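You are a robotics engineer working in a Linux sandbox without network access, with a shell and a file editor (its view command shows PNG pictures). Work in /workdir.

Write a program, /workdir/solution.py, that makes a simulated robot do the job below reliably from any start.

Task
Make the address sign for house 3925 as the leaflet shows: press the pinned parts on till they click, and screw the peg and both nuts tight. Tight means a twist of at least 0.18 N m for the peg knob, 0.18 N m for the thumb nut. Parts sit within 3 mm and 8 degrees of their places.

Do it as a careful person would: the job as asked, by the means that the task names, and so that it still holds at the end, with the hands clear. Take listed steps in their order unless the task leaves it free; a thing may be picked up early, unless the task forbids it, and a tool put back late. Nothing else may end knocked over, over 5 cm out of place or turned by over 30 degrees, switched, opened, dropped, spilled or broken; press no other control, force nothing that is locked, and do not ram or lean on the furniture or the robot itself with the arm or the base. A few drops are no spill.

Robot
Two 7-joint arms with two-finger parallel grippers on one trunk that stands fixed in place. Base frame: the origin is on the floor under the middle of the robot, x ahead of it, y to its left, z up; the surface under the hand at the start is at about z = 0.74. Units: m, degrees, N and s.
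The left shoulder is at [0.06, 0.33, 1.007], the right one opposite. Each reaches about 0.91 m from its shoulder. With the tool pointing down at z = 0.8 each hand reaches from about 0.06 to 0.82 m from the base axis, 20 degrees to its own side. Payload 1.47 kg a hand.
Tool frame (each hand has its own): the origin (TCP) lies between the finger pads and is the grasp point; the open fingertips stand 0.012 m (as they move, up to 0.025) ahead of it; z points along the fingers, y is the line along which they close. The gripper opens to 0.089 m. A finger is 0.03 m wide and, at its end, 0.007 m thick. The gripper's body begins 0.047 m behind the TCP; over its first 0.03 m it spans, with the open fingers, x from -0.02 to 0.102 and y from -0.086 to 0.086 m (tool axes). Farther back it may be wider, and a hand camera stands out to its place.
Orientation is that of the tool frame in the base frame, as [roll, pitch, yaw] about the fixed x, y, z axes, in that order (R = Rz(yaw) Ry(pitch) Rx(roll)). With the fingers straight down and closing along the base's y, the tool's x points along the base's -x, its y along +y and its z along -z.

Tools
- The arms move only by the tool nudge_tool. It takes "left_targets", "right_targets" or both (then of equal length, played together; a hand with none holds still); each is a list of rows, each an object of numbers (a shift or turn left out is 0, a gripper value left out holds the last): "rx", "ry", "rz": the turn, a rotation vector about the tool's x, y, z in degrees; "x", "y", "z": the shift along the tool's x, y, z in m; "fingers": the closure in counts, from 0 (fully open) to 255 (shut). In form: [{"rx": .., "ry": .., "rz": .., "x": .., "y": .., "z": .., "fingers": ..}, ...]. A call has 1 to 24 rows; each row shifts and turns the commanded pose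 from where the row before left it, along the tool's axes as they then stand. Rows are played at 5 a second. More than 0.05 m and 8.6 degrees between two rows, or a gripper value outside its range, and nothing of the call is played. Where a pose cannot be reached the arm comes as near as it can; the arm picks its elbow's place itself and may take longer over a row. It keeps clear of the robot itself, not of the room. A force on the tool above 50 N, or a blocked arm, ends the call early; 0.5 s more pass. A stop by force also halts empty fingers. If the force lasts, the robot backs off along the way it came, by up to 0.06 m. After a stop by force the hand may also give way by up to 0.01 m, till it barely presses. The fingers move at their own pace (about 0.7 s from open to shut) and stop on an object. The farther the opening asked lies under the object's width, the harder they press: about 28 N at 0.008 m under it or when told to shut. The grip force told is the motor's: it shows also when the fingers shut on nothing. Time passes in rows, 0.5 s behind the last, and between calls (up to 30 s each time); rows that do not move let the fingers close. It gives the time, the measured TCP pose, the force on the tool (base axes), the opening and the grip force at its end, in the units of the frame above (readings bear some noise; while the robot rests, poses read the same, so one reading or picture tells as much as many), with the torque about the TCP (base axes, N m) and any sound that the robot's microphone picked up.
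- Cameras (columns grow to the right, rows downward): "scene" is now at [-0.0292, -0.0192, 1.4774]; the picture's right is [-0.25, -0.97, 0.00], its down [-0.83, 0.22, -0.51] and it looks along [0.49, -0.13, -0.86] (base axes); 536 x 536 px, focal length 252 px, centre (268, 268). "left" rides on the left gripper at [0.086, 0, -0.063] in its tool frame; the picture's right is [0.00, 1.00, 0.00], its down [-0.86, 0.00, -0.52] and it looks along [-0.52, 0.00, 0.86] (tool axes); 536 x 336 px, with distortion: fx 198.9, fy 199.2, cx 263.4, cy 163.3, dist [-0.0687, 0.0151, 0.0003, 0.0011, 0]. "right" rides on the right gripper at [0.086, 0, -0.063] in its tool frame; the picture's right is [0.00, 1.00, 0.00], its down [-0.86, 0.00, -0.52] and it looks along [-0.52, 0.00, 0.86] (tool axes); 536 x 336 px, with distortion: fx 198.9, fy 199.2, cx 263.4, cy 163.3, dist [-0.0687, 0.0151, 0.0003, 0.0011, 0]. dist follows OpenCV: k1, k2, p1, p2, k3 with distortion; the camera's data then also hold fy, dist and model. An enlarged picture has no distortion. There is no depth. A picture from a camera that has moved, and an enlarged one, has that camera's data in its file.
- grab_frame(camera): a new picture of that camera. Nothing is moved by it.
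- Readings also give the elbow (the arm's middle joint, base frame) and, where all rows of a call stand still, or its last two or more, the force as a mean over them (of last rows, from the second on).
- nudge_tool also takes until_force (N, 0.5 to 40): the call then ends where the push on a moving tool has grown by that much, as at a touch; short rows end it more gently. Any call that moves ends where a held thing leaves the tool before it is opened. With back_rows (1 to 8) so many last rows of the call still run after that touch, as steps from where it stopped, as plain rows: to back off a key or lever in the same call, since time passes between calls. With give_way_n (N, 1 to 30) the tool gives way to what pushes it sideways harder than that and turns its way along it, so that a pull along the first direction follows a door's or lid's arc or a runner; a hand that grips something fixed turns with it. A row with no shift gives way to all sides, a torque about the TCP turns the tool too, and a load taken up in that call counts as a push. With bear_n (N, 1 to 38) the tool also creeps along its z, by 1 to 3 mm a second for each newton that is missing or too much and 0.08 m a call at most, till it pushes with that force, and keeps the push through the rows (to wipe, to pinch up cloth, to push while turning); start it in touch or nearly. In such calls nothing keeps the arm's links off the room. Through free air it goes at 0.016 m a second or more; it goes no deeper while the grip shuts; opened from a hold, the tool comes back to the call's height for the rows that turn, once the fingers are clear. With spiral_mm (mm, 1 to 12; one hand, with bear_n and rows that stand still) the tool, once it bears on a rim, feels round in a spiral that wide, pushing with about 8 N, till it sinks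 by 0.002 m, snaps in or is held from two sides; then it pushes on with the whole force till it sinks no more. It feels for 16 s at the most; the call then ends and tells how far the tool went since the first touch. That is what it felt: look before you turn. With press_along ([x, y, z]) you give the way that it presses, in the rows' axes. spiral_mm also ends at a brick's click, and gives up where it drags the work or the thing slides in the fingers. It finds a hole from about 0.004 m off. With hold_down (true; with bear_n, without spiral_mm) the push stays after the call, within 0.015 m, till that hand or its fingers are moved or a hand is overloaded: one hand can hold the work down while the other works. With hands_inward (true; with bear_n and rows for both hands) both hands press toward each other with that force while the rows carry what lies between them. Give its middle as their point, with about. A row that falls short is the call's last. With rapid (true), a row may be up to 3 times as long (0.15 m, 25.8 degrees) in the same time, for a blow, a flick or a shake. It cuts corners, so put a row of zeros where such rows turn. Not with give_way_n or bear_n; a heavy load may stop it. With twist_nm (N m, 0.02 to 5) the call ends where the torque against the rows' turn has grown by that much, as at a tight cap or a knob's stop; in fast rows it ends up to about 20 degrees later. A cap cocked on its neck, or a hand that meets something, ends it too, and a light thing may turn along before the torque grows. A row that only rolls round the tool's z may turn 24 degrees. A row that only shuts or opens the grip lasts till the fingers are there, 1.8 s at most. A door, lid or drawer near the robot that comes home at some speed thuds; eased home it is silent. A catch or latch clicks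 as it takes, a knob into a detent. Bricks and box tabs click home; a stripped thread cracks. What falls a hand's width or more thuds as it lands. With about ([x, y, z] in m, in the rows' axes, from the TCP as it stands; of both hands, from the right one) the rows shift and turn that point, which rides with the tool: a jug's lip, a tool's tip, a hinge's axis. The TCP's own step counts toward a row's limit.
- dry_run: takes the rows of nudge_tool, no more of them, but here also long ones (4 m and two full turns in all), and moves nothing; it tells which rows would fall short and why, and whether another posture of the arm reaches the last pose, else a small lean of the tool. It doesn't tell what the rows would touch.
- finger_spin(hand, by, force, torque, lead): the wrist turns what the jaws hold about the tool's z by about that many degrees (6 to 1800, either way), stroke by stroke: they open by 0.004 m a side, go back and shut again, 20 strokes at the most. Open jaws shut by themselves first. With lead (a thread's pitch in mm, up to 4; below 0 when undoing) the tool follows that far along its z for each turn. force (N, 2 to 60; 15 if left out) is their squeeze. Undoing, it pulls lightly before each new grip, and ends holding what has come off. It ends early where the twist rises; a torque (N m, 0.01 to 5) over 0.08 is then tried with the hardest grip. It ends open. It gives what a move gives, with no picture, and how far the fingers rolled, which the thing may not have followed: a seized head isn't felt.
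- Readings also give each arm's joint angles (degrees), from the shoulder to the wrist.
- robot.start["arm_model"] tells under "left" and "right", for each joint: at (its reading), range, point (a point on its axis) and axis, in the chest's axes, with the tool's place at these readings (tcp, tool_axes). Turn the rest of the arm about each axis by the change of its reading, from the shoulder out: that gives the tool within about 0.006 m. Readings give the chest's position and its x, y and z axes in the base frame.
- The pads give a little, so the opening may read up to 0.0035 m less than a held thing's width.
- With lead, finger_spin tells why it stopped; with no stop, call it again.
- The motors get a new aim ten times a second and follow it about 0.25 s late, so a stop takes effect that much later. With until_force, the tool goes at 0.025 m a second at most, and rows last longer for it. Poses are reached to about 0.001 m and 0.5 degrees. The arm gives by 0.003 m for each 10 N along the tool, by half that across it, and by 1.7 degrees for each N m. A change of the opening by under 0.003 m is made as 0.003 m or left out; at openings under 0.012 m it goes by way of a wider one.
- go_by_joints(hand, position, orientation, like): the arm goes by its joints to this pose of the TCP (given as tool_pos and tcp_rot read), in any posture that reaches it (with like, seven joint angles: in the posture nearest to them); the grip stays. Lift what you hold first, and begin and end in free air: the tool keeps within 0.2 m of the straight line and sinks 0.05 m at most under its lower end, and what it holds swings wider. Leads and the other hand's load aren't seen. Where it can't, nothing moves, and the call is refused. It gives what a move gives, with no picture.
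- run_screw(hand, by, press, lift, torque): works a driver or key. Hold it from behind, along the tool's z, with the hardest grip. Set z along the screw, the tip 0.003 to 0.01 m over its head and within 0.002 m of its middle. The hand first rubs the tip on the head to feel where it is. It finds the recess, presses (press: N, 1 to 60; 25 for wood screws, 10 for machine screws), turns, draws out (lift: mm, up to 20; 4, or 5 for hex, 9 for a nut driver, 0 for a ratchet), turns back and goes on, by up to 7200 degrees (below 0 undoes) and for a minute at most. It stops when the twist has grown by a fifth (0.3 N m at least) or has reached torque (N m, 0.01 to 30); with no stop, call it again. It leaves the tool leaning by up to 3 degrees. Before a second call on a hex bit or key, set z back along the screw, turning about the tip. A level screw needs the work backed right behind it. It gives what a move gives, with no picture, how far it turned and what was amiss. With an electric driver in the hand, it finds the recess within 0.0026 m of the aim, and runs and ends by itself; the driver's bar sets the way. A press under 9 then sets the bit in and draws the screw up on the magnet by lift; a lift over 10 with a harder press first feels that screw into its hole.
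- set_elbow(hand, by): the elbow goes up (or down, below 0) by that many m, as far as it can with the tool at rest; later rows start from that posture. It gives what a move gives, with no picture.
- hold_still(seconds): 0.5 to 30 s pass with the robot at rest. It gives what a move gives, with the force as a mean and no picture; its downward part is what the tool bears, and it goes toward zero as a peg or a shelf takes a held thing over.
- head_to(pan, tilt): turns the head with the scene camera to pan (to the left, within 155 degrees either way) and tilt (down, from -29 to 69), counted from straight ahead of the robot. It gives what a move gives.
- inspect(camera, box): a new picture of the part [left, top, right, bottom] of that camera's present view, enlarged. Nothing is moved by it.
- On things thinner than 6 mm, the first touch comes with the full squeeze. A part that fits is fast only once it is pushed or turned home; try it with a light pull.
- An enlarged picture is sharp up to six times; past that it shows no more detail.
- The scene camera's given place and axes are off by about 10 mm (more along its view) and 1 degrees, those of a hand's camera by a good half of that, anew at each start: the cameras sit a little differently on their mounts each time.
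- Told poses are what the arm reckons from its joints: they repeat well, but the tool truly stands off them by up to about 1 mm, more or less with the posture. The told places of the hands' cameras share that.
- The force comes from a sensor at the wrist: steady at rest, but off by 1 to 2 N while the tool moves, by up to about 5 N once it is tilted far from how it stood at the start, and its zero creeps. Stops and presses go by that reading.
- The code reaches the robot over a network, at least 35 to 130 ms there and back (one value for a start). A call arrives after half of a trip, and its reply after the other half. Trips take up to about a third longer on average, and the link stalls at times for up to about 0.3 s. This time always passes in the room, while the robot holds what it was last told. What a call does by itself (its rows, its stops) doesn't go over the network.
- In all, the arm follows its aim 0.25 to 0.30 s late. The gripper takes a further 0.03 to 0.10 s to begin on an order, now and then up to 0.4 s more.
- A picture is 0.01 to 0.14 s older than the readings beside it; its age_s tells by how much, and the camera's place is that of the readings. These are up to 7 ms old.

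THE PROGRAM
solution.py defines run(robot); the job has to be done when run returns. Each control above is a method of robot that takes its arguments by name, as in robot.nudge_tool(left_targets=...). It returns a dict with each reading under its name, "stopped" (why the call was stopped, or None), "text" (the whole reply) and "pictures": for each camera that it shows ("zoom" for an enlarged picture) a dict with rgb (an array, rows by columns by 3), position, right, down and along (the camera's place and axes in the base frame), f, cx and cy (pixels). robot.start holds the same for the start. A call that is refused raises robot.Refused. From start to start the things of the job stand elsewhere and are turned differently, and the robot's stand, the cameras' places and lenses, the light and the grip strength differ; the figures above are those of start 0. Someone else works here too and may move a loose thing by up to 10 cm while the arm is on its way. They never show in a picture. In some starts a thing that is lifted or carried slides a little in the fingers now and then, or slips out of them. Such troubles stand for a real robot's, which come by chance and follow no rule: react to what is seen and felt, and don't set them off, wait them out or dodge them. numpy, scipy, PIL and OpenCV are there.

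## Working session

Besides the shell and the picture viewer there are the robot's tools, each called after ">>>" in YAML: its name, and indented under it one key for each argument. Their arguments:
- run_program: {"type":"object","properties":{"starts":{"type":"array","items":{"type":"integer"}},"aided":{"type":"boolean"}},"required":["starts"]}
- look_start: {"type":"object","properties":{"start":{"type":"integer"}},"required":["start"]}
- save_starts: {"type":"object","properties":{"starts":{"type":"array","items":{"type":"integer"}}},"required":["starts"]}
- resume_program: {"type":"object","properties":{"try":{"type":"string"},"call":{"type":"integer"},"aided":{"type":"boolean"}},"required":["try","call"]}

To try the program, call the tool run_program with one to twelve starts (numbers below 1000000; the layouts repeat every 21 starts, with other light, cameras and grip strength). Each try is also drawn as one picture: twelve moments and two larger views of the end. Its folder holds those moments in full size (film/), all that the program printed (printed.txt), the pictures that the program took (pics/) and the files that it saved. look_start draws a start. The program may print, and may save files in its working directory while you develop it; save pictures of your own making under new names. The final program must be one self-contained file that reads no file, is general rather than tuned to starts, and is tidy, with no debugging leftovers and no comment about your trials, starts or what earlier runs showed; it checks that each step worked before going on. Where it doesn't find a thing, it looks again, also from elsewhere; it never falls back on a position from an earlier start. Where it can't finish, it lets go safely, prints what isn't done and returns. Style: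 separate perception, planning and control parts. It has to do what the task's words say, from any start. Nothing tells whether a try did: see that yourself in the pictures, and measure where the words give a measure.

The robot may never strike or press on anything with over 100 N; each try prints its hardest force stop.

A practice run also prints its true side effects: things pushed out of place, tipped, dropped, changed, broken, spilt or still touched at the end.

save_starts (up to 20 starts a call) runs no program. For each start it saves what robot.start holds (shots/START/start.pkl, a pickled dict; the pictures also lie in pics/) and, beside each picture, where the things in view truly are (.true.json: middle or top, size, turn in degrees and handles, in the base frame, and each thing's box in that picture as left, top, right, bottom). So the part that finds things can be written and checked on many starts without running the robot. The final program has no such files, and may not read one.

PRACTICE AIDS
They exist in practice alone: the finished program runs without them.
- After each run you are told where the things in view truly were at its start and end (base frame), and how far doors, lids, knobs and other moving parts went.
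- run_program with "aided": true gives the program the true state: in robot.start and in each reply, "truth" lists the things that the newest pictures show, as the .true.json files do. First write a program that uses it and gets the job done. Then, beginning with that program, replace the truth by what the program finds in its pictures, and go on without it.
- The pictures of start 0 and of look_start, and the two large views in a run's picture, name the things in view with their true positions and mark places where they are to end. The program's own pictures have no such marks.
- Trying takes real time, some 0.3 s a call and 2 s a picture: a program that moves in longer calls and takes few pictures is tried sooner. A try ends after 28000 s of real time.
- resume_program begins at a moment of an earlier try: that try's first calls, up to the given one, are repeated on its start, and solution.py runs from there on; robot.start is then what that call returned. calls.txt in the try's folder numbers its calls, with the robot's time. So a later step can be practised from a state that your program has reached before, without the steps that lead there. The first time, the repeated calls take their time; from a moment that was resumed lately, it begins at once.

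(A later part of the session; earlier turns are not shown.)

```bash
cd /workdir/dev; cat a.txt b.txt; ps aux | grep t13 | head
```

```text
   0 planter frame T(0.59) 0.65 (array([-0.1, -0.6, -0.9]), np.float64(0.4), np.float64(8.4), 8) 
   0 lower slat  0.67 (array([-1.8, -0.7, -1.8]), np.float64(0.0), np.float64(8.7), 0) BAD
   0 digit three T(0.57) 0.57 (array([-0.2,  0.2,  0. ]), np.float64(0.0), np.float64(0.7), 0) 
   0 digit nine T(0.54) 0.54 (array([0.1, 0.2, 0.7]), np.float64(0.5), np.float64(1.4), 0) 
   0 digit two T(0.56) 0.56 (array([ 0.1, -0.1,  0.1]), np.float64(0.1), np.float64(1.7), 0) 
   0 digit five T(0.57) 0.57 (array([-0. , -0. , -0.5]), np.float64(0.3), np.float64(0.6), 0) 
   0 lantern T(0.54) 0.62 (array([ 0.3, -0.6, -2.8]), np.float64(144.5), np.float64(177.7), 0) BAD
   0 peg knob T(0.54) 0.55 (array([ 0. ,  0.1, -0.5]), 0, np.float64(1.1), 0) 
   0 hanger batten T(0.45) 0.61 (array([ -6.1, -11.9,   8.8]), np.float64(18.0), np.float64(104.2), 0) BAD
   0 near thumb nut T(0.47) 0.47 (array([ 0.2,  0.8, -0.5]), 0, np.float64(0.9), 0) 
   0 far thumb nut T(0.31) 0.39 (array([ 0.7, -0.4, -1.1]), 0, np.float64(28.5), 40) BAD
0 0.65 0.67 0.62 0.69 0.61 0.63 0.57 0.54 0.56 0.57 0.62 0.55 0.61 0.47 0.39 593s
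   1 planter frame T(0.41) 0.53 (array([-3.5,  9.8, -2.3]), np.float64(175.7), np.float64(78.8), 10) BAD
   1 upper slat T(0.57) 0.64 (array([ 0.5, -0.2,  0.5]), np.float64(37.0), np.float64(177.6), 0) BAD
   1 orange daisy T(0.60) 0.60 (array([ 0.3,  0.2, -0.7]), np.float64(0.0), np.float64(1.0), 0) 
   1 digit three T(0.57) 0.57 (array([-0.3,  0.1, -0. ]), np.float64(0.2), np.float64(0.6), 0) 
   1 digit nine T(0.53) 0.53 (array([0.2, 0.4, 0.1]), np.float64(0.1), np.float64(1.5), 0) 
   1 digit two T(0.54) 0.54 (array([ 0.3,  0.1, -0.1]), np.float64(0.4), np.float64(0.9), 0) 
   1 digit five T(0.53) 0.54 (array([0.2, 0.2, 0.6]), np.float64(0.1), np.float64(1.4), 0) 
   1 lantern T(0.53) 0.56 (array([ 0.7, -0.4, -0. ]), np.float64(0.1), np.float64(1.3), 0) 
   1 peg knob T(0.52) 0.54 (array([ 0. ,  0.1, -1.1]), 0, np.float64(1.8), 0) 
   1 hanger batten T(0.50) 0.64 (array([-7.3, -5.2,  3.5]), np.float64(159.5), np.float64(74.7), 0) BAD
   1 near thumb nut T(0.47) 0.50 (array([ 0.2,  0.8, -0.5]), 0, np.float64(1.3), 0) 
   1 far thumb nut T(0.47) 0.48 (array([ 0.2,  0.7, -0.8]), 0, np.float64(1.0), 0) 
1 0.53 0.63 0.64 0.62 0.60 0.62 0.57 0.53 0.54 0.54 0.56 0.54 0.64 0.50 0.48 694s
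   2 planter frame T(0.55) 0.55 (array([-0.2,  0.3,  1.7]), np.float64(0.4), np.float64(8.1), 8) 
   2 lower slat T(0.59) 0.63 (array([-0. ,  0.3,  3. ]), np.float64(0.2), np.float64(2.8), 0) BAD
   2 upper slat T(0.55) 0.59 (array([0. , 0.7, 2.7]), np.float64(0.0), np.float64(1.7), 0) 
   2 yellow daisy T(0.59) 0.59 (array([0. , 0.4, 2. ]), np.float64(0.6), np.float64(1.2), 0) 
   2 orange daisy T(0.55) 0.56 (array([-0.1,  0.6,  1.5]), np.float64(0.4), np.float64(0.4), 0) 
   2 pink daisy T(0.58) 0.58 (array([-0.2,  0.6,  1.7]), np.float64(0.2), np.float64(0.3), 0) 
   2 digit three T(0.54) 0.54 (array([-0.2,  1. ,  2.1]), np.float64(0.0), np.float64(0.5), 0) 
   2 digit nine T(0.54) 0.55 (array([-0. ,  0.6,  3. ]), np.float64(0.6), np.float64(1.6), 0) BAD
   2 digit two T(0.54) 0.54 (array([0.2, 0.6, 1.8]), np.float64(0.4), np.float64(0.9), 0) 
   2 digit five T(0.49) 0.50 (array([0. , 0.7, 2.3]), np.float64(0.7), np.float64(0.7), 0) 
   2 lantern T(0.46) 0.58 (array([ 0.6, -0.6,  2.6]), np.float64(168.5), np.float64(170.6), 0) BAD
   2 peg knob T(0.51) 0.53 (array([-0.1,  0.7,  0.7]), 0, np.float64(1.7), 0) 
   2 hanger batten T(0.46) 0.51 (array([0.2, 1.4, 4.5]), np.float64(0.6), np.float64(2.8), 0) BAD
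   2 near thumb nut T(0.46) 0.46 (array([-0. ,  1.2,  0.9]), 0, np.float64(1.4), 0) 
   2 far thumb nut T(0.36) 0.42 (array([ 273.8, -556. ,   -6.5]), 0, np.float64(92.0), 0) BAD
2 0.55 0.63 0.59 0.59 0.56 0.58 0.54 0.55 0.54 0.50 0.58 0.53 0.51 0.46 0.42 735s
   3 upper slat T(0.55) 0.78 (array([0.1, 0.3, 1.5]), np.float64(0.0), np.float64(4.0), 0) 
   3 orange daisy T(0.58) 0.59 (array([-0.3,  0.2, -0. ]), np.float64(0.3), np.float64(1.4), 0) 
   3 pink daisy T(0.59) 0.61 (array([-0.3,  0.3, -0.1]), np.float64(0.1), np.float64(0.3), 0) 
   3 lantern T(0.58) 0.58 (array([ 0.2, -0.6,  0.9]), np.float64(0.2), np.float64(0.7), 0) 
   3 hanger batten T(0.57) 0.58 (array([ 0.4,  0.3, -0. ]), np.float64(0.2), np.float64(0.7), 0) 
   3 near thumb nut T(0.58) 0.59 (array([-0.5,  0.5, -0.1]), 0, np.float64(1.1), 0) 
   3 far thumb nut T(0.54) 0.57 (array([-0.3,  0.7,  1.5]), 0, np.float64(1.3), 0) 
3 0.66 0.76 0.78 0.68 0.59 0.61 0.66 0.62 0.63 0.64 0.58 0.61 0.58 0.59 0.57 147s
   4 planter frame T(0.21) 0.55 (array([1.5, 0.1, 0.4]), np.float64(0.5), np.float64(10.8), 11) 
   4 lower slat  0.68 (array([ -3.5,  11.7, -10.3]), np.float64(0.5), np.float64(11.1), 0) BAD
   4 digit three T(0.58) 0.58 (array([-0. ,  0.4,  0.9]), np.float64(0.0), np.float64(1.0), 0) 
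   4 digit nine T(0.53) 0.53 (array([0.3, 0.5, 0.7]), np.float64(0.3), np.float64(1.8), 0) 
   4 digit two T(0.50) 0.51 (array([0.4, 0.2, 1. ]), np.float64(0.4), np.float64(0.4), 0) 
   4 digit five T(0.50) 0.50 (array([-0.1,  0. ,  0.8]), np.float64(0.5), np.float64(0.3), 0) 
   4 lantern T(0.44) 0.53 (array([-0.4, -1. , -2. ]), np.float64(129.1), np.float64(177.7), 0) BAD
   4 peg knob T(0.47) 0.50 (array([-0.3, -0.4, -0.3]), 0, np.float64(2.9), 0) 
   4 hanger batten T(0.43) 0.48 (array([-0.2, -0.3,  1.9]), np.float64(179.3), np.float64(174.8), 0) BAD
   4 near thumb nut T(0.46) 0.46 (array([ 0.1,  0.1, -0.8]), 0, np.float64(1.3), 0) 
   4 far thumb nut T(0.44) 0.46 (array([ 0.2,  0.2, -0.3]), 0, np.float64(2.2), 0) 
4 0.55 0.68 0.61 0.69 0.61 0.66 0.58 0.53 0.51 0.50 0.53 0.50 0.48 0.46 0.46 616s
   5 planter frame T(0.53) 0.53 (array([-0.7, -0.1,  2.2]), np.float64(0.3), np.float64(0.4), 0) 
   5 yellow daisy T(0.37) 0.52 (array([-0.9, -0.2,  1.5]), np.float64(1.6), np.float64(28.1), 28) 
   5 orange daisy T(0.58) 0.60 (array([-0.8,  0.3,  1.4]), np.float64(0.3), np.float64(1.7), 0) 
   5 digit three T(0.57) 0.57 (array([ 0.3, -0.1,  1.8]), np.float64(0.2), np.float64(0.5), 0) 
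   5 digit nine T(0.52) 0.52 (array([-0.1,  0.2,  2.6]), np.float64(0.0), np.float64(1.0), 0) 
   5 digit two T(0.57) 0.57 (array([0.5, 0.3, 3.3]), np.float64(0.6), np.float64(3.0), 0) BAD
   5 digit five T(0.58) 0.59 (array([0.2, 0.1, 1.9]), np.float64(0.2), np.float64(0.7), 0) 
   5 lantern T(0.55) 0.59 (array([ 0.6, -0.3,  0.5]), np.float64(91.7), np.float64(178.7), 0) BAD
   5 peg knob T(0.56) 0.56 (array([-0.2,  0.4,  1.2]), 0, np.float64(1.0), 0) 
   5 near thumb nut T(0.55) 0.56 (array([0.3, 1. , 1.2]), 0, np.float64(1.1), 0) 
   5 far thumb nut T(0.55) 0.55 (array([-0.3,  0.3,  0.1]), 0, np.float64(0.8), 0) 
5 0.53 0.68 0.66 0.52 0.60 0.60 0.57 0.52 0.57 0.59 0.59 0.56 0.61 0.56 0.55 665s
   6 planter frame T(0.38) 0.60 (array([0.4, 0.8, 0.3]), np.float64(0.2), np.float64(14.2), 14) 
   6 digit three T(0.59) 0.59 (array([-0.9, -0.1,  1.1]), np.float64(0.0), np.float64(0.9), 0) 
   6 digit nine T(0.54) 0.55 (array([-0.6,  0.5,  0.8]), np.float64(0.3), np.float64(0.8), 0) 
   6 digit two T(0.58) 0.59 (array([-0.6,  0.1,  1. ]), np.float64(0.3), np.float64(0.7), 0) 
   6 digit five T(0.56) 0.56 (array([-0.6, -0.3,  1. ]), np.float64(0.2), np.float64(0.3), 0) 
   6 peg knob T(0.56) 0.56 (array([-0.9, -0.3,  0. ]), 0, np.float64(1.5), 0) 
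   6 near thumb nut T(0.53) 0.56 (array([-0.8,  0.4,  0.6]), 0, np.float64(2.6), 0) 
   6 far thumb nut T(0.53) 0.55 (array([-1.1,  0.5,  2.1]), 0, np.float64(1.3), 0) 
6 0.60 0.69 0.62 0.62 0.62 0.64 0.59 0.55 0.59 0.56 0.60 0.56 0.67 0.56 0.55 653s
   7 planter frame T(0.57) 0.58 (array([-1.2,  0.6, -0.6]), np.float64(0.7), np.float64(0.2), 0) 
   7 yellow daisy T(0.57) 0.59 (array([-1.3,  0.6,  0.1]), np.float64(0.1), np.float64(2.6), 0) 
   7 digit three T(0.55) 0.56 (array([-1. ,  0.3,  0. ]), np.float64(0.2), np.float64(1.4), 0) 
   7 digit nine T(0.54) 0.54 (array([-1. ,  0.8,  0.7]), np.float64(0.7), np.float64(1.2), 0) 
   7 digit two T(0.54) 0.54 (array([-0.8,  0.3, -0.1]), np.float64(0.1), np.float64(0.7), 0) 
   7 lantern T(0.47) 0.49 (array([-0.9,  0.4,  0.1]), np.float64(0.6), np.float64(1.1), 0) 
   7 peg knob T(0.50) 0.52 (array([-1.1,  0.2, -0.9]), 0, np.float64(3.5), 0) 
   7 hanger batten T(0.42) 0.46 (array([-1.2, -0.5,  1.5]), np.float64(0.3), np.float64(4.0), 0) 
   7 near thumb nut T(0.46) 0.47 (array([-1.1,  0.8,  0.1]), 0, np.float64(2.7), 0) 
   7 far thumb nut T(0.46) 0.47 (array([-1.1,  1. , -0.5]), 0, np.float64(2.3), 0) 
7 0.58 0.69 0.61 0.59 0.61 0.61 0.56 0.54 0.54 0.61 0.49 0.52 0.46 0.47 0.47 550s
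   8 planter frame T(0.59) 0.59 (array([0.7, 0.9, 0.1]), np.float64(0.1), np.float64(0.5), 0) 
   8 upper slat T(0.59) 0.61 (array([-0.1,  1. ,  1. ]), np.float64(2.3), np.float64(172.5), 0) BAD
   8 digit three T(0.58) 0.60 (array([-0.7,  0.6,  1.4]), np.float64(0.0), np.float64(0.8), 0) 
   8 digit nine T(0.52) 0.53 (array([-0.1,  0.9,  1.1]), np.float64(0.7), np.float64(1.1), 0) 
   8 digit two T(0.58) 0.58 (array([0. , 0.5, 1.1]), np.float64(0.3), np.float64(0.6), 0) 
   8 peg knob T(0.54) 0.54 (array([0. , 0.4, 0.2]), 0, np.float64(0.3), 0) 
   8 hanger batten T(0.57) 0.58 (array([-1.3,  0.4,  1.9]), np.float64(0.4), np.float64(0.7), 0) 
   8 near thumb nut T(0.47) 0.47 (array([-0.2,  0.3,  0.1]), 0, np.float64(1.6), 0) 
   8 far thumb nut T(0.32) 0.42 (array([ 305.4, -626. ,   12.6]), 0, np.float64(96.3), 45) BAD
8 0.59 0.73 0.61 0.66 0.61 0.66 0.60 0.53 0.58 0.60 0.62 0.54 0.58 0.47 0.42 496s
   11 upper slat T(0.59) 0.65 (array([ 0.4, -0.6,  0.2]), np.float64(0.1), np.float64(0.9), 0) 
   11 yellow daisy T(0.32) 0.54 (array([ 0.1, -0.9, -1.1]), np.float64(3.5), np.float64(31.1), 30) 
   11 digit three T(0.55) 0.56 (array([-0.2, -0.7,  0.2]), np.float64(0.1), np.float64(0.8), 0) 
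   11 digit nine T(0.58) 0.58 (array([ 0.4, -0.3, -0. ]), np.float64(0.2), np.float64(1.5), 0) 
   11 digit two T(0.59) 0.60 (array([ 0.7, -0.6,  0.3]), np.float64(0.1), np.float64(0.7), 0) 
   11 digit five T(0.53) 0.53 (array([ 0.4, -0.3,  0.5]), np.float64(0.4), np.float64(0.6), 0) 
   11 lantern T(0.48) 0.58 (array([ 0.3, -1.4, -3. ]), np.float64(169.0), np.float64(177.0), 0) BAD
   11 peg knob T(0.52) 0.52 (array([ 0.3, -0.7, -0.9]), 0, np.float64(1.8), 0) 
   11 hanger batten T(0.44) 0.69 (array([-8. , -4.8,  1.6]), np.float64(19.9), np.float64(105.3), 0) BAD
   11 near thumb nut T(0.46) 0.46 (array([ 0.4, -0.3, -0.8]), 0, np.float64(3.4), 0) 
   11 far thumb nut T(0.34) 0.42 (array([ 0.8, -0. , -1.1]), 0, np.float64(25.2), 39) BAD
11 0.63 0.64 0.65 0.54 0.61 0.64 0.56 0.58 0.60 0.53 0.58 0.52 0.69 0.46 0.42 642s
   13 planter frame T(0.57) 0.57 (array([-1.2,  0. ,  0.4]), np.float64(0.3), np.float64(0.3), 0) 
   13 orange daisy T(0.60) 0.60 (array([-0.8, -0.2,  1. ]), np.float64(0.2), np.float64(0.4), 0) 
   13 digit three T(0.60) 0.60 (array([-1.2, -0.3,  0.9]), np.float64(0.1), np.float64(0.5), 0) 
   13 digit nine T(0.56) 0.57 (array([-0.9, -0. ,  1.6]), np.float64(0.8), np.float64(2.3), 0) 
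   13 digit five T(0.60) 0.60 (array([-1.1,  0. ,  1.6]), np.float64(0.3), np.float64(2.9), 0) 
   13 lantern T(0.50) 0.52 (array([-0.5,  0.5,  0.4]), np.float64(0.1), np.float64(0.9), 0) 
   13 peg knob T(0.57) 0.57 (array([-1.1, -0.4, -0. ]), 0, np.float64(1.2), 0) 
   13 hanger batten T(0.58) 0.70 (array([ -7.9, -11.2,   7.9]), np.float64(16.7), np.float64(104.8), 0) BAD
   13 near thumb nut T(0.53) 0.55 (array([-1. , -0.1, -0.1]), 0, np.float64(1.1), 0) 
   13 far thumb nut T(0.51) 0.51 (array([-1.2,  0.1,  0.4]), 0, np.float64(3.4), 0) 
13 0.57 0.69 0.63 0.68 0.60 0.62 0.60 0.57 0.60 0.60 0.52 0.57 0.70 0.55 0.51 481s
   18 upper slat T(0.59) 0.64 (array([ 0. , -0.3,  1. ]), np.float64(0.1), np.float64(1.5), 0) 
   18 yellow daisy T(0.23) 0.53 (array([-0.4, -0.6, -0.1]), np.float64(9.2), np.float64(44.1), 43) BAD
   18 digit three T(0.57) 0.58 (array([-0.2, -0.2,  0.7]), np.float64(0.2), np.float64(0.7), 0) 
   18 digit nine T(0.53) 0.53 (array([0.2, 0.1, 1. ]), np.float64(0.0), np.float64(2.6), 0) 
   18 digit two T(0.56) 0.57 (array([ 0.2, -0.3,  0.8]), np.float64(0.1), np.float64(0.8), 0) 
   18 digit five T(0.59) 0.59 (array([ 0.4, -0.4,  0.7]), np.float64(0.2), np.float64(0.7), 0) 
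   18 lantern T(0.54) 0.61 (array([-0.1, -0.5, -0.1]), np.float64(24.0), np.float64(178.5), 0) BAD
   18 peg knob T(0.55) 0.55 (array([-0.2, -0.2, -0. ]), 0, np.float64(1.3), 0) 
   18 hanger batten T(0.52) 0.53 (array([-0.8, -0.9,  0.4]), np.float64(145.4), np.float64(178.8), 0) BAD
   18 near thumb nut T(0.48) 0.48 (array([-0.2,  0.1,  0.4]), 0, np.float64(4.1), 0) 
   18 far thumb nut T(0.29) 0.38 (array([ 296.4, -475.1,   16.8]), 0, np.float64(87.4), 40) BAD
18 0.67 0.66 0.64 0.53 0.62 0.64 0.58 0.53 0.57 0.59 0.61 0.55 0.53 0.48 0.38 676s
agent     3624  0.0  0.0   4320  2648 ?        S    09:19   0:00 grep t13
```

```bash
cd /workdir; ls -la . src dev runs | head -120; wc -l src/*.py
```

```text
.:
total 88
drwxr-xr-x  9 agent agent  4096 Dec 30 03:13 .
drwxr-xr-x 22 root  root   4096 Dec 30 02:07 ..
drwxr-xr-x  2 agent agent  4096 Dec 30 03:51 __pycache__
drwxr-xr-x  2 agent agent  4096 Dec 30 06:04 dev
drwxr-xr-x  2 agent agent  4096 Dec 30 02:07 pics
drwxr-xr-x 24 agent agent  4096 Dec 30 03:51 runs
drwxr-xr-x 22 agent agent  4096 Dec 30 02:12 shots
-rw-r--r--  1 agent agent 48276 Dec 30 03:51 solution.py
drwxr-xr-x  2 agent agent  4096 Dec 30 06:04 src
drwxr-xr-x  3 agent agent  4096 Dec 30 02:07 start0

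dev:
total 6076
drwxr-xr-x 2 agent agent    4096 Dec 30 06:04 .
drwxr-xr-x 9 agent agent    4096 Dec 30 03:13 ..
-rw-r--r-- 1 agent agent    6719 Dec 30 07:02 a.txt
-rw-r--r-- 1 agent agent    5995 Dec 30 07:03 b.txt
-rw-r--r-- 1 agent agent    1128 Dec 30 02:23 ba0.py
-rw-r--r-- 1 agent agent    1369 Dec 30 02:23 ba1.py
-rwxr-xr-x 1 agent agent     231 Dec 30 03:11 build.sh
-rw-r--r-- 1 agent agent    6037 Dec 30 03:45 cal.pkl
-rw-r--r-- 1 agent agent    1384 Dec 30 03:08 common.py
-rw-r--r-- 1 agent agent    1919 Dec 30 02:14 lib0.py
-rw-r--r-- 1 agent agent     835 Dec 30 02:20 lib1.py
-rw-r--r-- 1 agent agent    2709 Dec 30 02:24 lib2.py
-rw-r--r-- 1 agent agent     664 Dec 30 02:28 lib3.py
-rw-r--r-- 1 agent agent 2171384 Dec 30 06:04 m.png
-rw-r--r-- 1 agent agent 3883463 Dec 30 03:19 m1.png
-rw-r--r-- 1 agent agent     635 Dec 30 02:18 mont.py
-rw-r--r-- 1 agent agent     555 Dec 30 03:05 r2.py
-rw-r--r-- 1 agent agent    1553 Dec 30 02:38 rect.py
-rw-r--r-- 1 agent agent     520 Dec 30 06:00 seelog.py
-rw-r--r-- 1 agent agent    1761 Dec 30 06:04 show.py
-rw-r--r-- 1 agent agent    1087 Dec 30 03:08 t1.py
-rw-r--r-- 1 agent agent    1791 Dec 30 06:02 t10.py
-rw-r--r-- 1 agent agent    1235 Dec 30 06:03 t11.py
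-rw-r--r-- 1 agent agent     388 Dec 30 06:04 t12.py
-rw-r--r-- 1 agent agent    1403 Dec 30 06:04 t13.py
-rw-r--r-- 1 agent agent     832 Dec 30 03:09 t2.py
-rw-r--r-- 1 agent agent     521 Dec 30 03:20 t3.py
-rw-r--r-- 1 agent agent     600 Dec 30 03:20 t4.py
-rw-r--r-- 1 agent agent     773 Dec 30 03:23 t5.py
-rw-r--r-- 1 agent agent    1473 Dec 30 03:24 t6.py
-rw-r--r-- 1 agent agent     458 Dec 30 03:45 t7.py
-rw-r--r-- 1 agent agent    1101 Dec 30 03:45 t8.py
-rw-r--r-- 1 agent agent     738 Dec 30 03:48 t9.py
-rw-r--r-- 1 agent agent     948 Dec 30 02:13 tr.py
-rw-r--r-- 1 agent agent    1057 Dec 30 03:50 x_aid.py
-rw-r--r-- 1 agent agent    2571 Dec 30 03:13 x_collect.py
-rw-r--r-- 1 agent agent    5862 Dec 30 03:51 x_mech.py

runs:
total 96
drwxr-xr-x 24 agent agent 4096 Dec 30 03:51 .
drwxr-xr-x  9 agent agent 4096 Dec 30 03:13 ..
drwxr-xr-x  4 agent agent 4096 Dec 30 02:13 002_start0
drwxr-xr-x  4 agent agent 4096 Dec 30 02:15 003_start0
drwxr-xr-x  4 agent agent 4096 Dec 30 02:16 004_start0
drwxr-xr-x  4 agent agent 4096 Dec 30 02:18 005_start0
drwxr-xr-x  4 agent agent 4096 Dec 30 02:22 006_start0
drwxr-xr-x  4 agent agent 4096 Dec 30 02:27 007_start0
drwxr-xr-x  4 agent agent 4096 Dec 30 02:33 008_start0
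drwxr-xr-x  4 agent agent 4096 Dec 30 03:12 009_start0
drwxr-xr-x  4 agent agent 4096 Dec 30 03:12 009_start8
drwxr-xr-x  4 agent agent 4096 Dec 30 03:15 010_start1
drwxr-xr-x  4 agent agent 4096 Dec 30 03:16 010_start11
drwxr-xr-x  4 agent agent 4096 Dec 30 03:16 010_start13
drwxr-xr-x  4 agent agent 4096 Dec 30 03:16 010_start18
drwxr-xr-x  4 agent agent 4096 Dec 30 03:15 010_start2
drwxr-xr-x  4 agent agent 4096 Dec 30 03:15 010_start3
drwxr-xr-x  4 agent agent 4096 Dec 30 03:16 010_start4
drwxr-xr-x  4 agent agent 4096 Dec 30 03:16 010_start5
drwxr-xr-x  4 agent agent 4096 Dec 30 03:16 010_start6
drwxr-xr-x  4 agent agent 4096 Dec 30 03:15 010_start7
drwxr-xr-x  4 agent agent 4096 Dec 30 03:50 011_start3
drwxr-xr-x  4 agent agent 4096 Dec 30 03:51 012_start3
drwxr-xr-x  4 agent agent 4096 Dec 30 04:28 013_start3

src:
total 76
drwxr-xr-x 2 agent agent  4096 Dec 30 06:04 .
drwxr-xr-x 9 agent agent  4096 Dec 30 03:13 ..
-rw-r--r-- 1 agent agent  2396 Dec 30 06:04 00_head.py
-rw-r--r-- 1 agent agent  7881 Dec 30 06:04 10_shape.py
-rw-r--r-- 1 agent agent  3622 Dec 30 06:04 11_kit.py
-rw-r--r-- 1 agent agent  2795 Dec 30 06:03 12_parts.py
-rw-r--r-- 1 agent agent 10131 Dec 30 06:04 20_view.py
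-rw-r--r-- 1 agent agent  2401 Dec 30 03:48 22_calib.py
-rw-r--r-- 1 agent agent  6275 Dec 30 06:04 24_find.py
-rw-r--r-- 1 agent agent  3476 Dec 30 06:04 26_locate.py
-rw-r--r-- 1 agent agent  4048 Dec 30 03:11 40_kin.py
-rw-r--r-- 1 agent agent  5458 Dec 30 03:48 45_plan.py
-rw-r--r-- 1 agent agent  4543 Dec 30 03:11 60_arm.py
   82 src/00_head.py
  172 src/10_shape.py
   69 src/11_kit.py
   60 src/12_parts.py
  196 src/20_view.py
   40 src/22_calib.py
  117 src/24_find.py
   79 src/26_locate.py
   80 src/40_kin.py
  132 src/45_plan.py
   97 src/60_arm.py
 1124 total
```

```bash
cd /workdir; cat src/00_head.py src/10_shape.py src/11_kit.py src/12_parts.py
```

```text
"""Builds the address sign for house 3925, step by step as its leaflet shows.

The file has five parts: geometry, the kit (shapes and places), perception, planning and
control. Poses are 4x4 matrices in the base frame, in metres; the kit is drawn in millimetres.
"""
from dataclasses import dataclass
from itertools import islice, product

import cv2
import numpy as np
from scipy.spatial.transform import Rotation

MM = 0.001
UP = np.array([0.0, 0.0, 1.0])


# ======================================================================================
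# Geometry
# ======================================================================================

def pose(position=(0, 0, 0), axes=None):
    out = np.eye(4)
    out[:3, 3] = position
    if axes is not None:
        out[:3, :3] = axes
    return out


def shift(x=0.0, y=0.0, z=0.0):
    return pose((x, y, z))


def turn(axis, degrees):
    return pose(axes=Rotation.from_euler(axis, degrees, degrees=True).as_matrix())


def inverse(frame):
    return pose(-frame[:3, :3].T @ frame[:3, 3], frame[:3, :3].T)


def apply(frame, points):
    return np.asarray(points) @ frame[:3, :3].T + frame[:3, 3]


def unit(vectors):
    return vectors / np.maximum(np.linalg.norm(vectors, axis=-1, keepdims=True), 1e-12)


def moved(frame, step):
    """The frame shifted by step[:3] and turned about its origin by step[3:], in outer axes."""
    return pose(frame[:3, 3] + step[:3], Rotation.from_rotvec(step[3:]).as_matrix() @ frame[:3, :3])


def difference(frame, other):
    """The step with which moved() takes `other` to `frame`."""
    spin = Rotation.from_matrix(frame[:3, :3] @ other[:3, :3].T).as_rotvec()
    return np.r_[frame[:3, 3] - other[:3, 3], spin]


def apart(frame, other):
    """Distance (m) and angle (degrees) between two frames."""
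    step = difference(frame, other)
    return np.linalg.norm(step[:3]), np.degrees(np.linalg.norm(step[3:]))


def tilt_of(frame):
    return np.degrees(np.arccos(np.clip(frame[2, 2], -1, 1)))


def heading_of(frame):
    return np.degrees(np.arctan2(frame[1, 0] - frame[0, 1], frame[0, 0] + frame[1, 1]))


def level(position, heading):
    return shift(*position) @ turn('z', heading)


def spread(across, height, lean, spin):
    """Standard deviations for the six components of a step; lean and spin in degrees."""
    return np.r_[across, across, height, np.radians([lean, lean, spin])]


# ======================================================================================
# The kit: shapes of the parts and their places on the plank
# ======================================================================================

def arc(x, y, rx, ry, start, end):
    count = int(abs(end - start) / 12) + 2
    angles = np.radians(np.linspace(start, end, count))
    return [(x + rx * np.cos(a), y + ry * np.sin(a)) for a in angles]


def circle(x, y, radius):
    return arc(x, y, radius, radius, 0, 360)[:-1]


def rectangle(x0, y0, x1, y1):
    return [(x0, y0), (x1, y0), (x1, y1), (x0, y1)]


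def mirrored(right_half):
    return right_half + [(-x, y) for x, y in reversed(right_half)]


@dataclass
class Solid:
    """Outlines stacked at rising heights. A hollow one is cut out of the solids before it."""
    outlines: list
    heights: list
    hollow: bool = False
    coloured: bool = True

    def rings(self):
        rings = np.array([np.c_[outline, np.full(len(outline), z)]
                          for outline, z in zip(self.outlines, self.heights)], float)
        x, y = rings[0, :, 0], rings[0, :, 1]
        anticlockwise = x @ np.roll(y, -1) > y @ np.roll(x, -1)
        return rings if anticlockwise != self.hollow else rings[:, ::-1]


def slab(outline, bottom, top, **kind):
    return Solid([outline, outline], [bottom, top], **kind)


def bore(x, y, radius, top):
    return slab(circle(x, y, radius), 0, top, hollow=True)


def turned(x, y, profile, **kind):
    return Solid([circle(x, y, r) for r, _ in profile], [z for _, z in profile], **kind)


def pin(x, y, foot, length, radius=2.4):
    profile = [(radius, foot), (radius, foot + length - 1.7), (radius - 1.3, foot + length)]
    return turned(x, y, profile, coloured=False)


class Shape:
    """A part as perception and planning need it: edge samples, skin samples and a filled grid.

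    The origin lies in the underside. `marks` are flat printed outlines as (outline, height).
    """

    def __init__(self, solids, marks=(), step=1.5, cell=0.4):
        corners = np.concatenate([solid.rings().reshape(-1, 3) for solid in solids])
        self.low, self.high = corners.min(0) * MM, corners.max(0) * MM
        self.middle = (self.low + self.high) / 2
        self.radius = np.linalg.norm(self.high - self.low) / 2
        self.cell = cell * MM
        self.origin = self.low - 2 * self.cell
        self.grid = self._fill([*solids, *(slab(outline, 1, top, coloured=False) for outline, top in marks)])
        self._trace(solids, marks, step)
        self.skin, self.skin_normals = self._cover(max(step, 2.0) * MM)
        self.skin_coloured = self.matter(self.skin) == 1

    def _fill(self, solids):
        size = np.ceil((self.high - self.origin) / self.cell).astype(int) + 3
        grid = np.zeros(size[::-1], np.uint8)
        for solid in solids:
            rings = (solid.rings() * MM - self.origin) / self.cell
            levels = rings[:, 0, 2]
            for layer in range(int(np.ceil(levels[0] - 0.01)), int(levels[-1] + 0.01) + 1):
                at = np.interp(layer, levels, np.arange(len(levels)))
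                lower = min(int(at), len(levels) - 2)
                ring = rings[lower] + (at - lower) * (rings[lower + 1] - rings[lower])
                value = 0 if solid.hollow else 1 if solid.coloured else 2
                cv2.fillPoly(grid[layer], [np.round(ring[:, :2] * 16).astype(np.int32)], value, shift=4)
        return grid

    def matter(self, points):
        """0 in the air, 1 in the part's own colour and 2 in other material."""
        index = np.rint((points - self.origin) / self.cell).astype(np.int32)
        index = np.clip(index, 0, np.array(self.grid.shape[::-1]) - 1)
        return self.grid[index[..., 2], index[..., 1], index[..., 0]]

    def _trace(self, solids, marks, step):
        """Samples all edges, each with its direction and the normals of its two faces."""
        samples = []

        def along_ring(ring, below, above):
            sides = np.roll(ring, -1, 0) - ring
            ends = np.cumsum(np.linalg.norm(sides, axis=1))
            count = max(int(ends[-1] / step), 16)
            at = (np.arange(count) + 0.5) * ends[-1] / count
            i = np.searchsorted(ends, at)
            way = unit(sides[i])
            points = ring[i] + sides[i] - way * (ends[i] - at)[:, None]
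            samples.append(np.c_[points, way, below[i], above[i]])

        for solid in solids:
            rings = solid.rings()
            caps = np.tile(UP, (rings.shape[1], 1))
            walls = unit(np.cross(np.roll(rings[:-1], -1, 1) - rings[:-1], np.diff(rings, axis=0)))
            faces = [-caps, *walls, caps]
            for k, ring in enumerate(rings):
                along_ring(ring, faces[k], faces[k + 1])
            for lower, upper, wall in zip(rings, rings[1:], walls):
                count = max(int((upper[0, 2] - lower[0, 2]) / min(step, 2.0)), 1)
                for share in (np.arange(count) + 0.5) / count:
                    samples.append(np.c_[lower + share * (upper - lower), unit(upper - lower),
                                         np.roll(wall, 1, 0), wall])
        samples = np.concatenate(samples)
        samples[:, :3] *= MM
        sharp = np.sum(samples[:, 6:9] * samples[:, 9:], 1) < 0.8
        angles = (np.arange(16) + 0.5) * np.pi / 8
        across = np.cross(samples[:, 3:6], samples[:, 6:9])
        around = samples[:, None, :3] + 4 * self.cell * (
            np.cos(angles)[:, None] * samples[:, None, 6:9] + np.sin(angles)[:, None] * across[:, None])
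        buried = (self.matter(around) > 0).mean(1)
        square = np.abs(np.sum(samples[:, 6:9] * samples[:, 9:], 1)) < 0.3
        real = (buried < 0.95) & ~(square & (buried > 0.47) & (buried < 0.66))
        samples, sharp = [samples[real]], [sharp[real]]
        for outline, height in marks:
            flat = np.tile(UP, (len(outline), 1))
            along_ring(np.c_[outline, np.full(len(outline), height)], flat, flat)
            samples[-1][:, :3] *= MM
            sharp.append(np.ones(len(samples[-1]), bool))
        self.edges, self.ways, self.normals_a, self.normals_b = np.hsplit(np.concatenate(samples), 4)
        self.sharp = np.concatenate(sharp)

    def _cover(self, spacing):
        """Evenly spread points of the surface, with their outward directions."""
        stride = max(int(spacing / self.cell), 1)
        filled = (self.grid > 0).astype(np.int8)
        points, normals = [], []
        for axis in range(3):
            start = np.full(3, stride // 2)
            steps = np.full(3, stride)
            start[axis], steps[axis] = 0, 1
            change = np.diff(filled[tuple(slice(a, None, b) for a, b in zip(start, steps))], axis=axis)
            index = np.argwhere(change)
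            sign = -change[tuple(index.T)]
            index = index * steps + start
            index[:, axis] += sign < 0
            points.append(index[:, ::-1] * self.cell + self.origin)
            normals.append(np.outer(sign, np.eye(3)[2 - axis]))
        return np.concatenate(points), np.concatenate(normals)

    def hides(self, points, eye):
        """Which of the points this shape hides from the eye, all in its own frame."""
        rays = unit(eye - points)
        with np.errstate(divide='ignore', invalid='ignore'):
            bounds = np.array([(self.low - points) / rays, (self.high - points) / rays])
        enter = np.maximum(np.nanmax(bounds.min(0), 1), 0)
        leave = np.nanmin(bounds.max(0), 1)
        crossing = np.flatnonzero(enter < leave)
        hidden = np.zeros(len(points), bool)
        if len(crossing):
            depths = np.linspace(enter[crossing], leave[crossing], 40).T
            probes = points[crossing, None] + depths[..., None] * rays[crossing, None]
            hidden[crossing] = self.matter(probes).any(1)
        return hidden


def digit_shape(outline, *openings):
    cuts = [slab(opening, 0, 11, hollow=True) for opening in openings]
    return Shape([slab(outline, 0, 11), *cuts, bore(0, 25, 2.8, 11), bore(0, -25, 2.8, 11)])


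def digit_shapes():
    three = (arc(0, -11.9, 20.7, 19.9, -157, 41) + arc(0, 13.1, 19.2, 18.6, -35, 157)
             + arc(0, 13.1, 5.7, 5.2, 168, -90) + [(-5.1, 7.8), (-5.1, -5.7)]
             + arc(0, -11.9, 7.2, 6.3, 90, -166))
    nine = (arc(0, -11.5, 20.7, 20.2, -150, 0) + arc(0, 10.6, 20.7, 21.2, 0, 290)
            + arc(0, -11.5, 7.2, 6.7, 0, -156))
    two = (rectangle(-18.6, -31.8, 20.1, -18.2)[:3] + [(0.8, -18.2)] + arc(0, 11, 20.2, 20.8, -41, 169)
           + arc(0, 11, 6.7, 7.2, 173, -38) + [(-18.6, -17.3)])
    five = (arc(0, -9.4, 21.3, 22.3, -153, 103) + [(-4.4, 18.3), (17, 18.3), (17, 31.7), (-17.4, 31.7),
                                                   (-19.3, -2.6), (-7.1, -3.4)]
            + arc(0, -9.4, 7.7, 8.6, 145, -160))
    return {'three': digit_shape(three), 'two': digit_shape(two), 'five': digit_shape(five),
            'nine': digit_shape(nine, arc(0, 10.6, 7.2, 7.7, 0, 360)[:-1])}


def daisy_shape():
    petal = np.array(arc(0, 13.9, 5.1, 8.3, 13, 167)[:-1:2])
    outline = np.concatenate([petal @ turn('z', 36 * k)[:2, :2].T for k in range(10)])
    return Shape([slab(outline, 0, 9.2), turned(0, 0, [(8, 9.2), (8, 11.5), (5, 13.6), (1, 14.2)], coloured=False)], step=1.2)


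def knob_shape(stem):
    head = [(13, stem), (13, stem + 10), (10.9, stem + 12.6), (4, stem + 13.8)]
    return Shape([turned(0, 0, [(7.5, 0), (7.5, stem)]), turned(0, 0, head)], step=1.0)


def lantern_shape():
    """Its origin is the middle of the window, over the pin; the eye lies 55 mm above that."""
    roof = mirrored([(22.8, 21.1), (22.8, 23.7), (8, 39)])
    eye = [(5, 38), *arc(0, 55, 9.5, 9.5, -58, 238), (-5, 38)]
    panes = [[(-13.8, 17.3), (0, 2), (13.8, 17.3)], [(-15.3, 15), (-15.3, -14.6), (-1.8, 0.2)],
             [(13.8, -16.9), (0, -1.6), (-13.8, -16.9)], [(15.3, -14.6), (15.3, 15), (1.8, 0.2)]]
    return Shape([slab(eye, 0, 6), bore(0, 55, 3.7, 6), slab(rectangle(-18.9, -21, 18.9, 22), 0, 18.3),
                  slab(roof, 0, 19.8), slab(rectangle(-22.8, -26.5, 22.8, -20.5), 0, 19.8)],
                 marks=[(pane, 18.3) for pane in panes])


def batten_shape():
    loop = arc(0, 20, 24.7, 24.7, -16, 196) + arc(0, 20, 21.9, 21.9, 198, -18)
    return Shape([slab(loop, 3.8, 6.6, coloured=False), slab(rectangle(-75.3, -14, 75.3, 14), 0, 10),
                  bore(-52, 0, 3.6, 10), bore(52, 0, 3.6, 10)], step=2.0)


def slat_shape():
    return Shape([slab(rectangle(-75.4, -13, 75.4, 13), 0, 9), bore(-69.5, 0, 2.8, 9), bore(69.5, 0, 2.8, 9)],
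                 step=2.0)


def frame_shape():
    walls = mirrored([(75.5, -36), (75.5, 36), (63.7, 36), (63.7, -28)])
    pins = [pin(x, y, 55.5, 8.5) for x in (-69.5, 69.5) for y in (-21, 21)]
    return Shape([*pins, slab(rectangle(-75.5, -36, 75.5, 36), 0, 8), slab(walls, 8, 55.5),
                  bore(-40, 0, 2.8, 8), bore(40, 0, 2.8, 8)], step=3.0, cell=0.5)


def plank_shape():
    pins = [pin(x, y, 12, 7.6) for x, y in [(-40, -269), (40, -269), (-49, -187), (49, -187), (0, -170)]]
    pins += [pin(0, y + end, 12, 11) for y in (-104, -30, 44, 118) for end in (-25, 25)]
    studs = [turned(x, y, [(3, 12), (3, 11 + length), (2, 12 + length)], coloured=False)
             for x, y, length in [(0, 243, 12.5), (-52, 287, 16), (52, 287, 16)]]
    return Shape([*pins, pin(0, 188, 12, 4.6), *studs, slab(rectangle(-75.5, -305, 75.5, 305), 0, 12)],
                 step=4.0, cell=0.6)


TABLE_HEIGHT = 0.74
PLANK_TOP = 12 * MM
MAT_THICKNESS = 15 * MM
MAT_LOW, MAT_HIGH = np.array([-0.260, -0.445]), np.array([0.090, 0.435])
ROUND = 24


@dataclass(eq=False)
class Part:
    """A part of the kit. Lengths are in millimetres, and `seat` is given in the plank's frame.

    `face` is the height of the top face, `symmetry` the number of turns that look alike, and
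    `depth` how far the pins or studs go in. A pinch is (x, y, fingertip height, heading, width),
    and `pushes` are the points (x, y, z) on which the part is pressed home.
    """
    name: str
    shape: Shape
    colour: str
    face: float
    symmetry: int
    seat: tuple
    depth: float
    pinches: list
    pushes: list = ()
    threaded: bool = False

    def place_on(self, plank):
        return plank @ shift(*np.array(self.seat) * MM)

    def twins(self, frame):
        """All poses in which the part looks as it does in this one."""
        return [frame @ turn('z', 360 * k / self.symmetry) for k in range(self.symmetry)]


def sign_parts():
    """The parts in the order of the leaflet's steps."""
    slat, daisy, nut, digits = slat_shape(), daisy_shape(), knob_shape(4), digit_shapes()
    parts = [Part('planter frame', frame_shape(), 'blue', 55.5, 1, (0, -269, 12), 7.6,
                  [(x, -32, 30, 0, 8) for x in (0, -20, 20)], [(0, 0, 8)])]
    parts += [Part(f'{name} slat', slat, 'blue', 9, 2, (0, y, 67.5), 8.5,
                   [(x, 0, 2, 0, 26) for x in (0, -20, 20, -40, 40)], [(0, 0, 9)])
              for name, y in (('lower', -290), ('upper', -248))]
    parts += [Part(f'{colour} daisy', daisy, colour, 9.2, 10, (x, y, 12), 7.6,
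                   [(0, 0, 2, 18 + 36 * k, 41.5) for k in range(5)], [(0, 0, 14)])
              for colour, x, y in (('yellow', -49, -187), ('orange', 49, -187), ('pink', 0, -170))]
    parts += [Part(f'digit {name}', digits[name], 'black', 11, 1, (0, y, 12), 11,
                   [(0, waist, 2, 90, 41), (0, 0, 2, 0, 63.5)], [(0, 0, 11)])
              for name, y, waist in (('three', 118, -10), ('nine', 44, 3), ('two', -30, 6), ('five', -104, -10))]
    parts += [Part('lantern', lantern_shape(), 'sky', 19, 1, (0, 188, 12), 12.5,
                   [(0, 0, 4, 90, 38)], [(0, 0, 18.3)]),
              Part('peg knob', knob_shape(18), 'black', 28, ROUND, (0, 243, 18), 6.5,
                   [(0, 0, 18, 15 * k, 26) for k in range(12)], threaded=True),
              Part('hanger batten', batten_shape(), 'brown', 10, 1, (0, 287, 12), 16,
                   [(x, 0, 2, 0, 28) for x in (0, -46, 46)])]
    parts += [Part(f'{name} thumb nut', nut, 'brass', 14, ROUND, (x, 287, 22), 6,
                   [(0, 0, 4, 15 * k, 26) for k in range(12)], threaded=True)
              for name, x in (('near', -52), ('far', 52))]
    return parts
```

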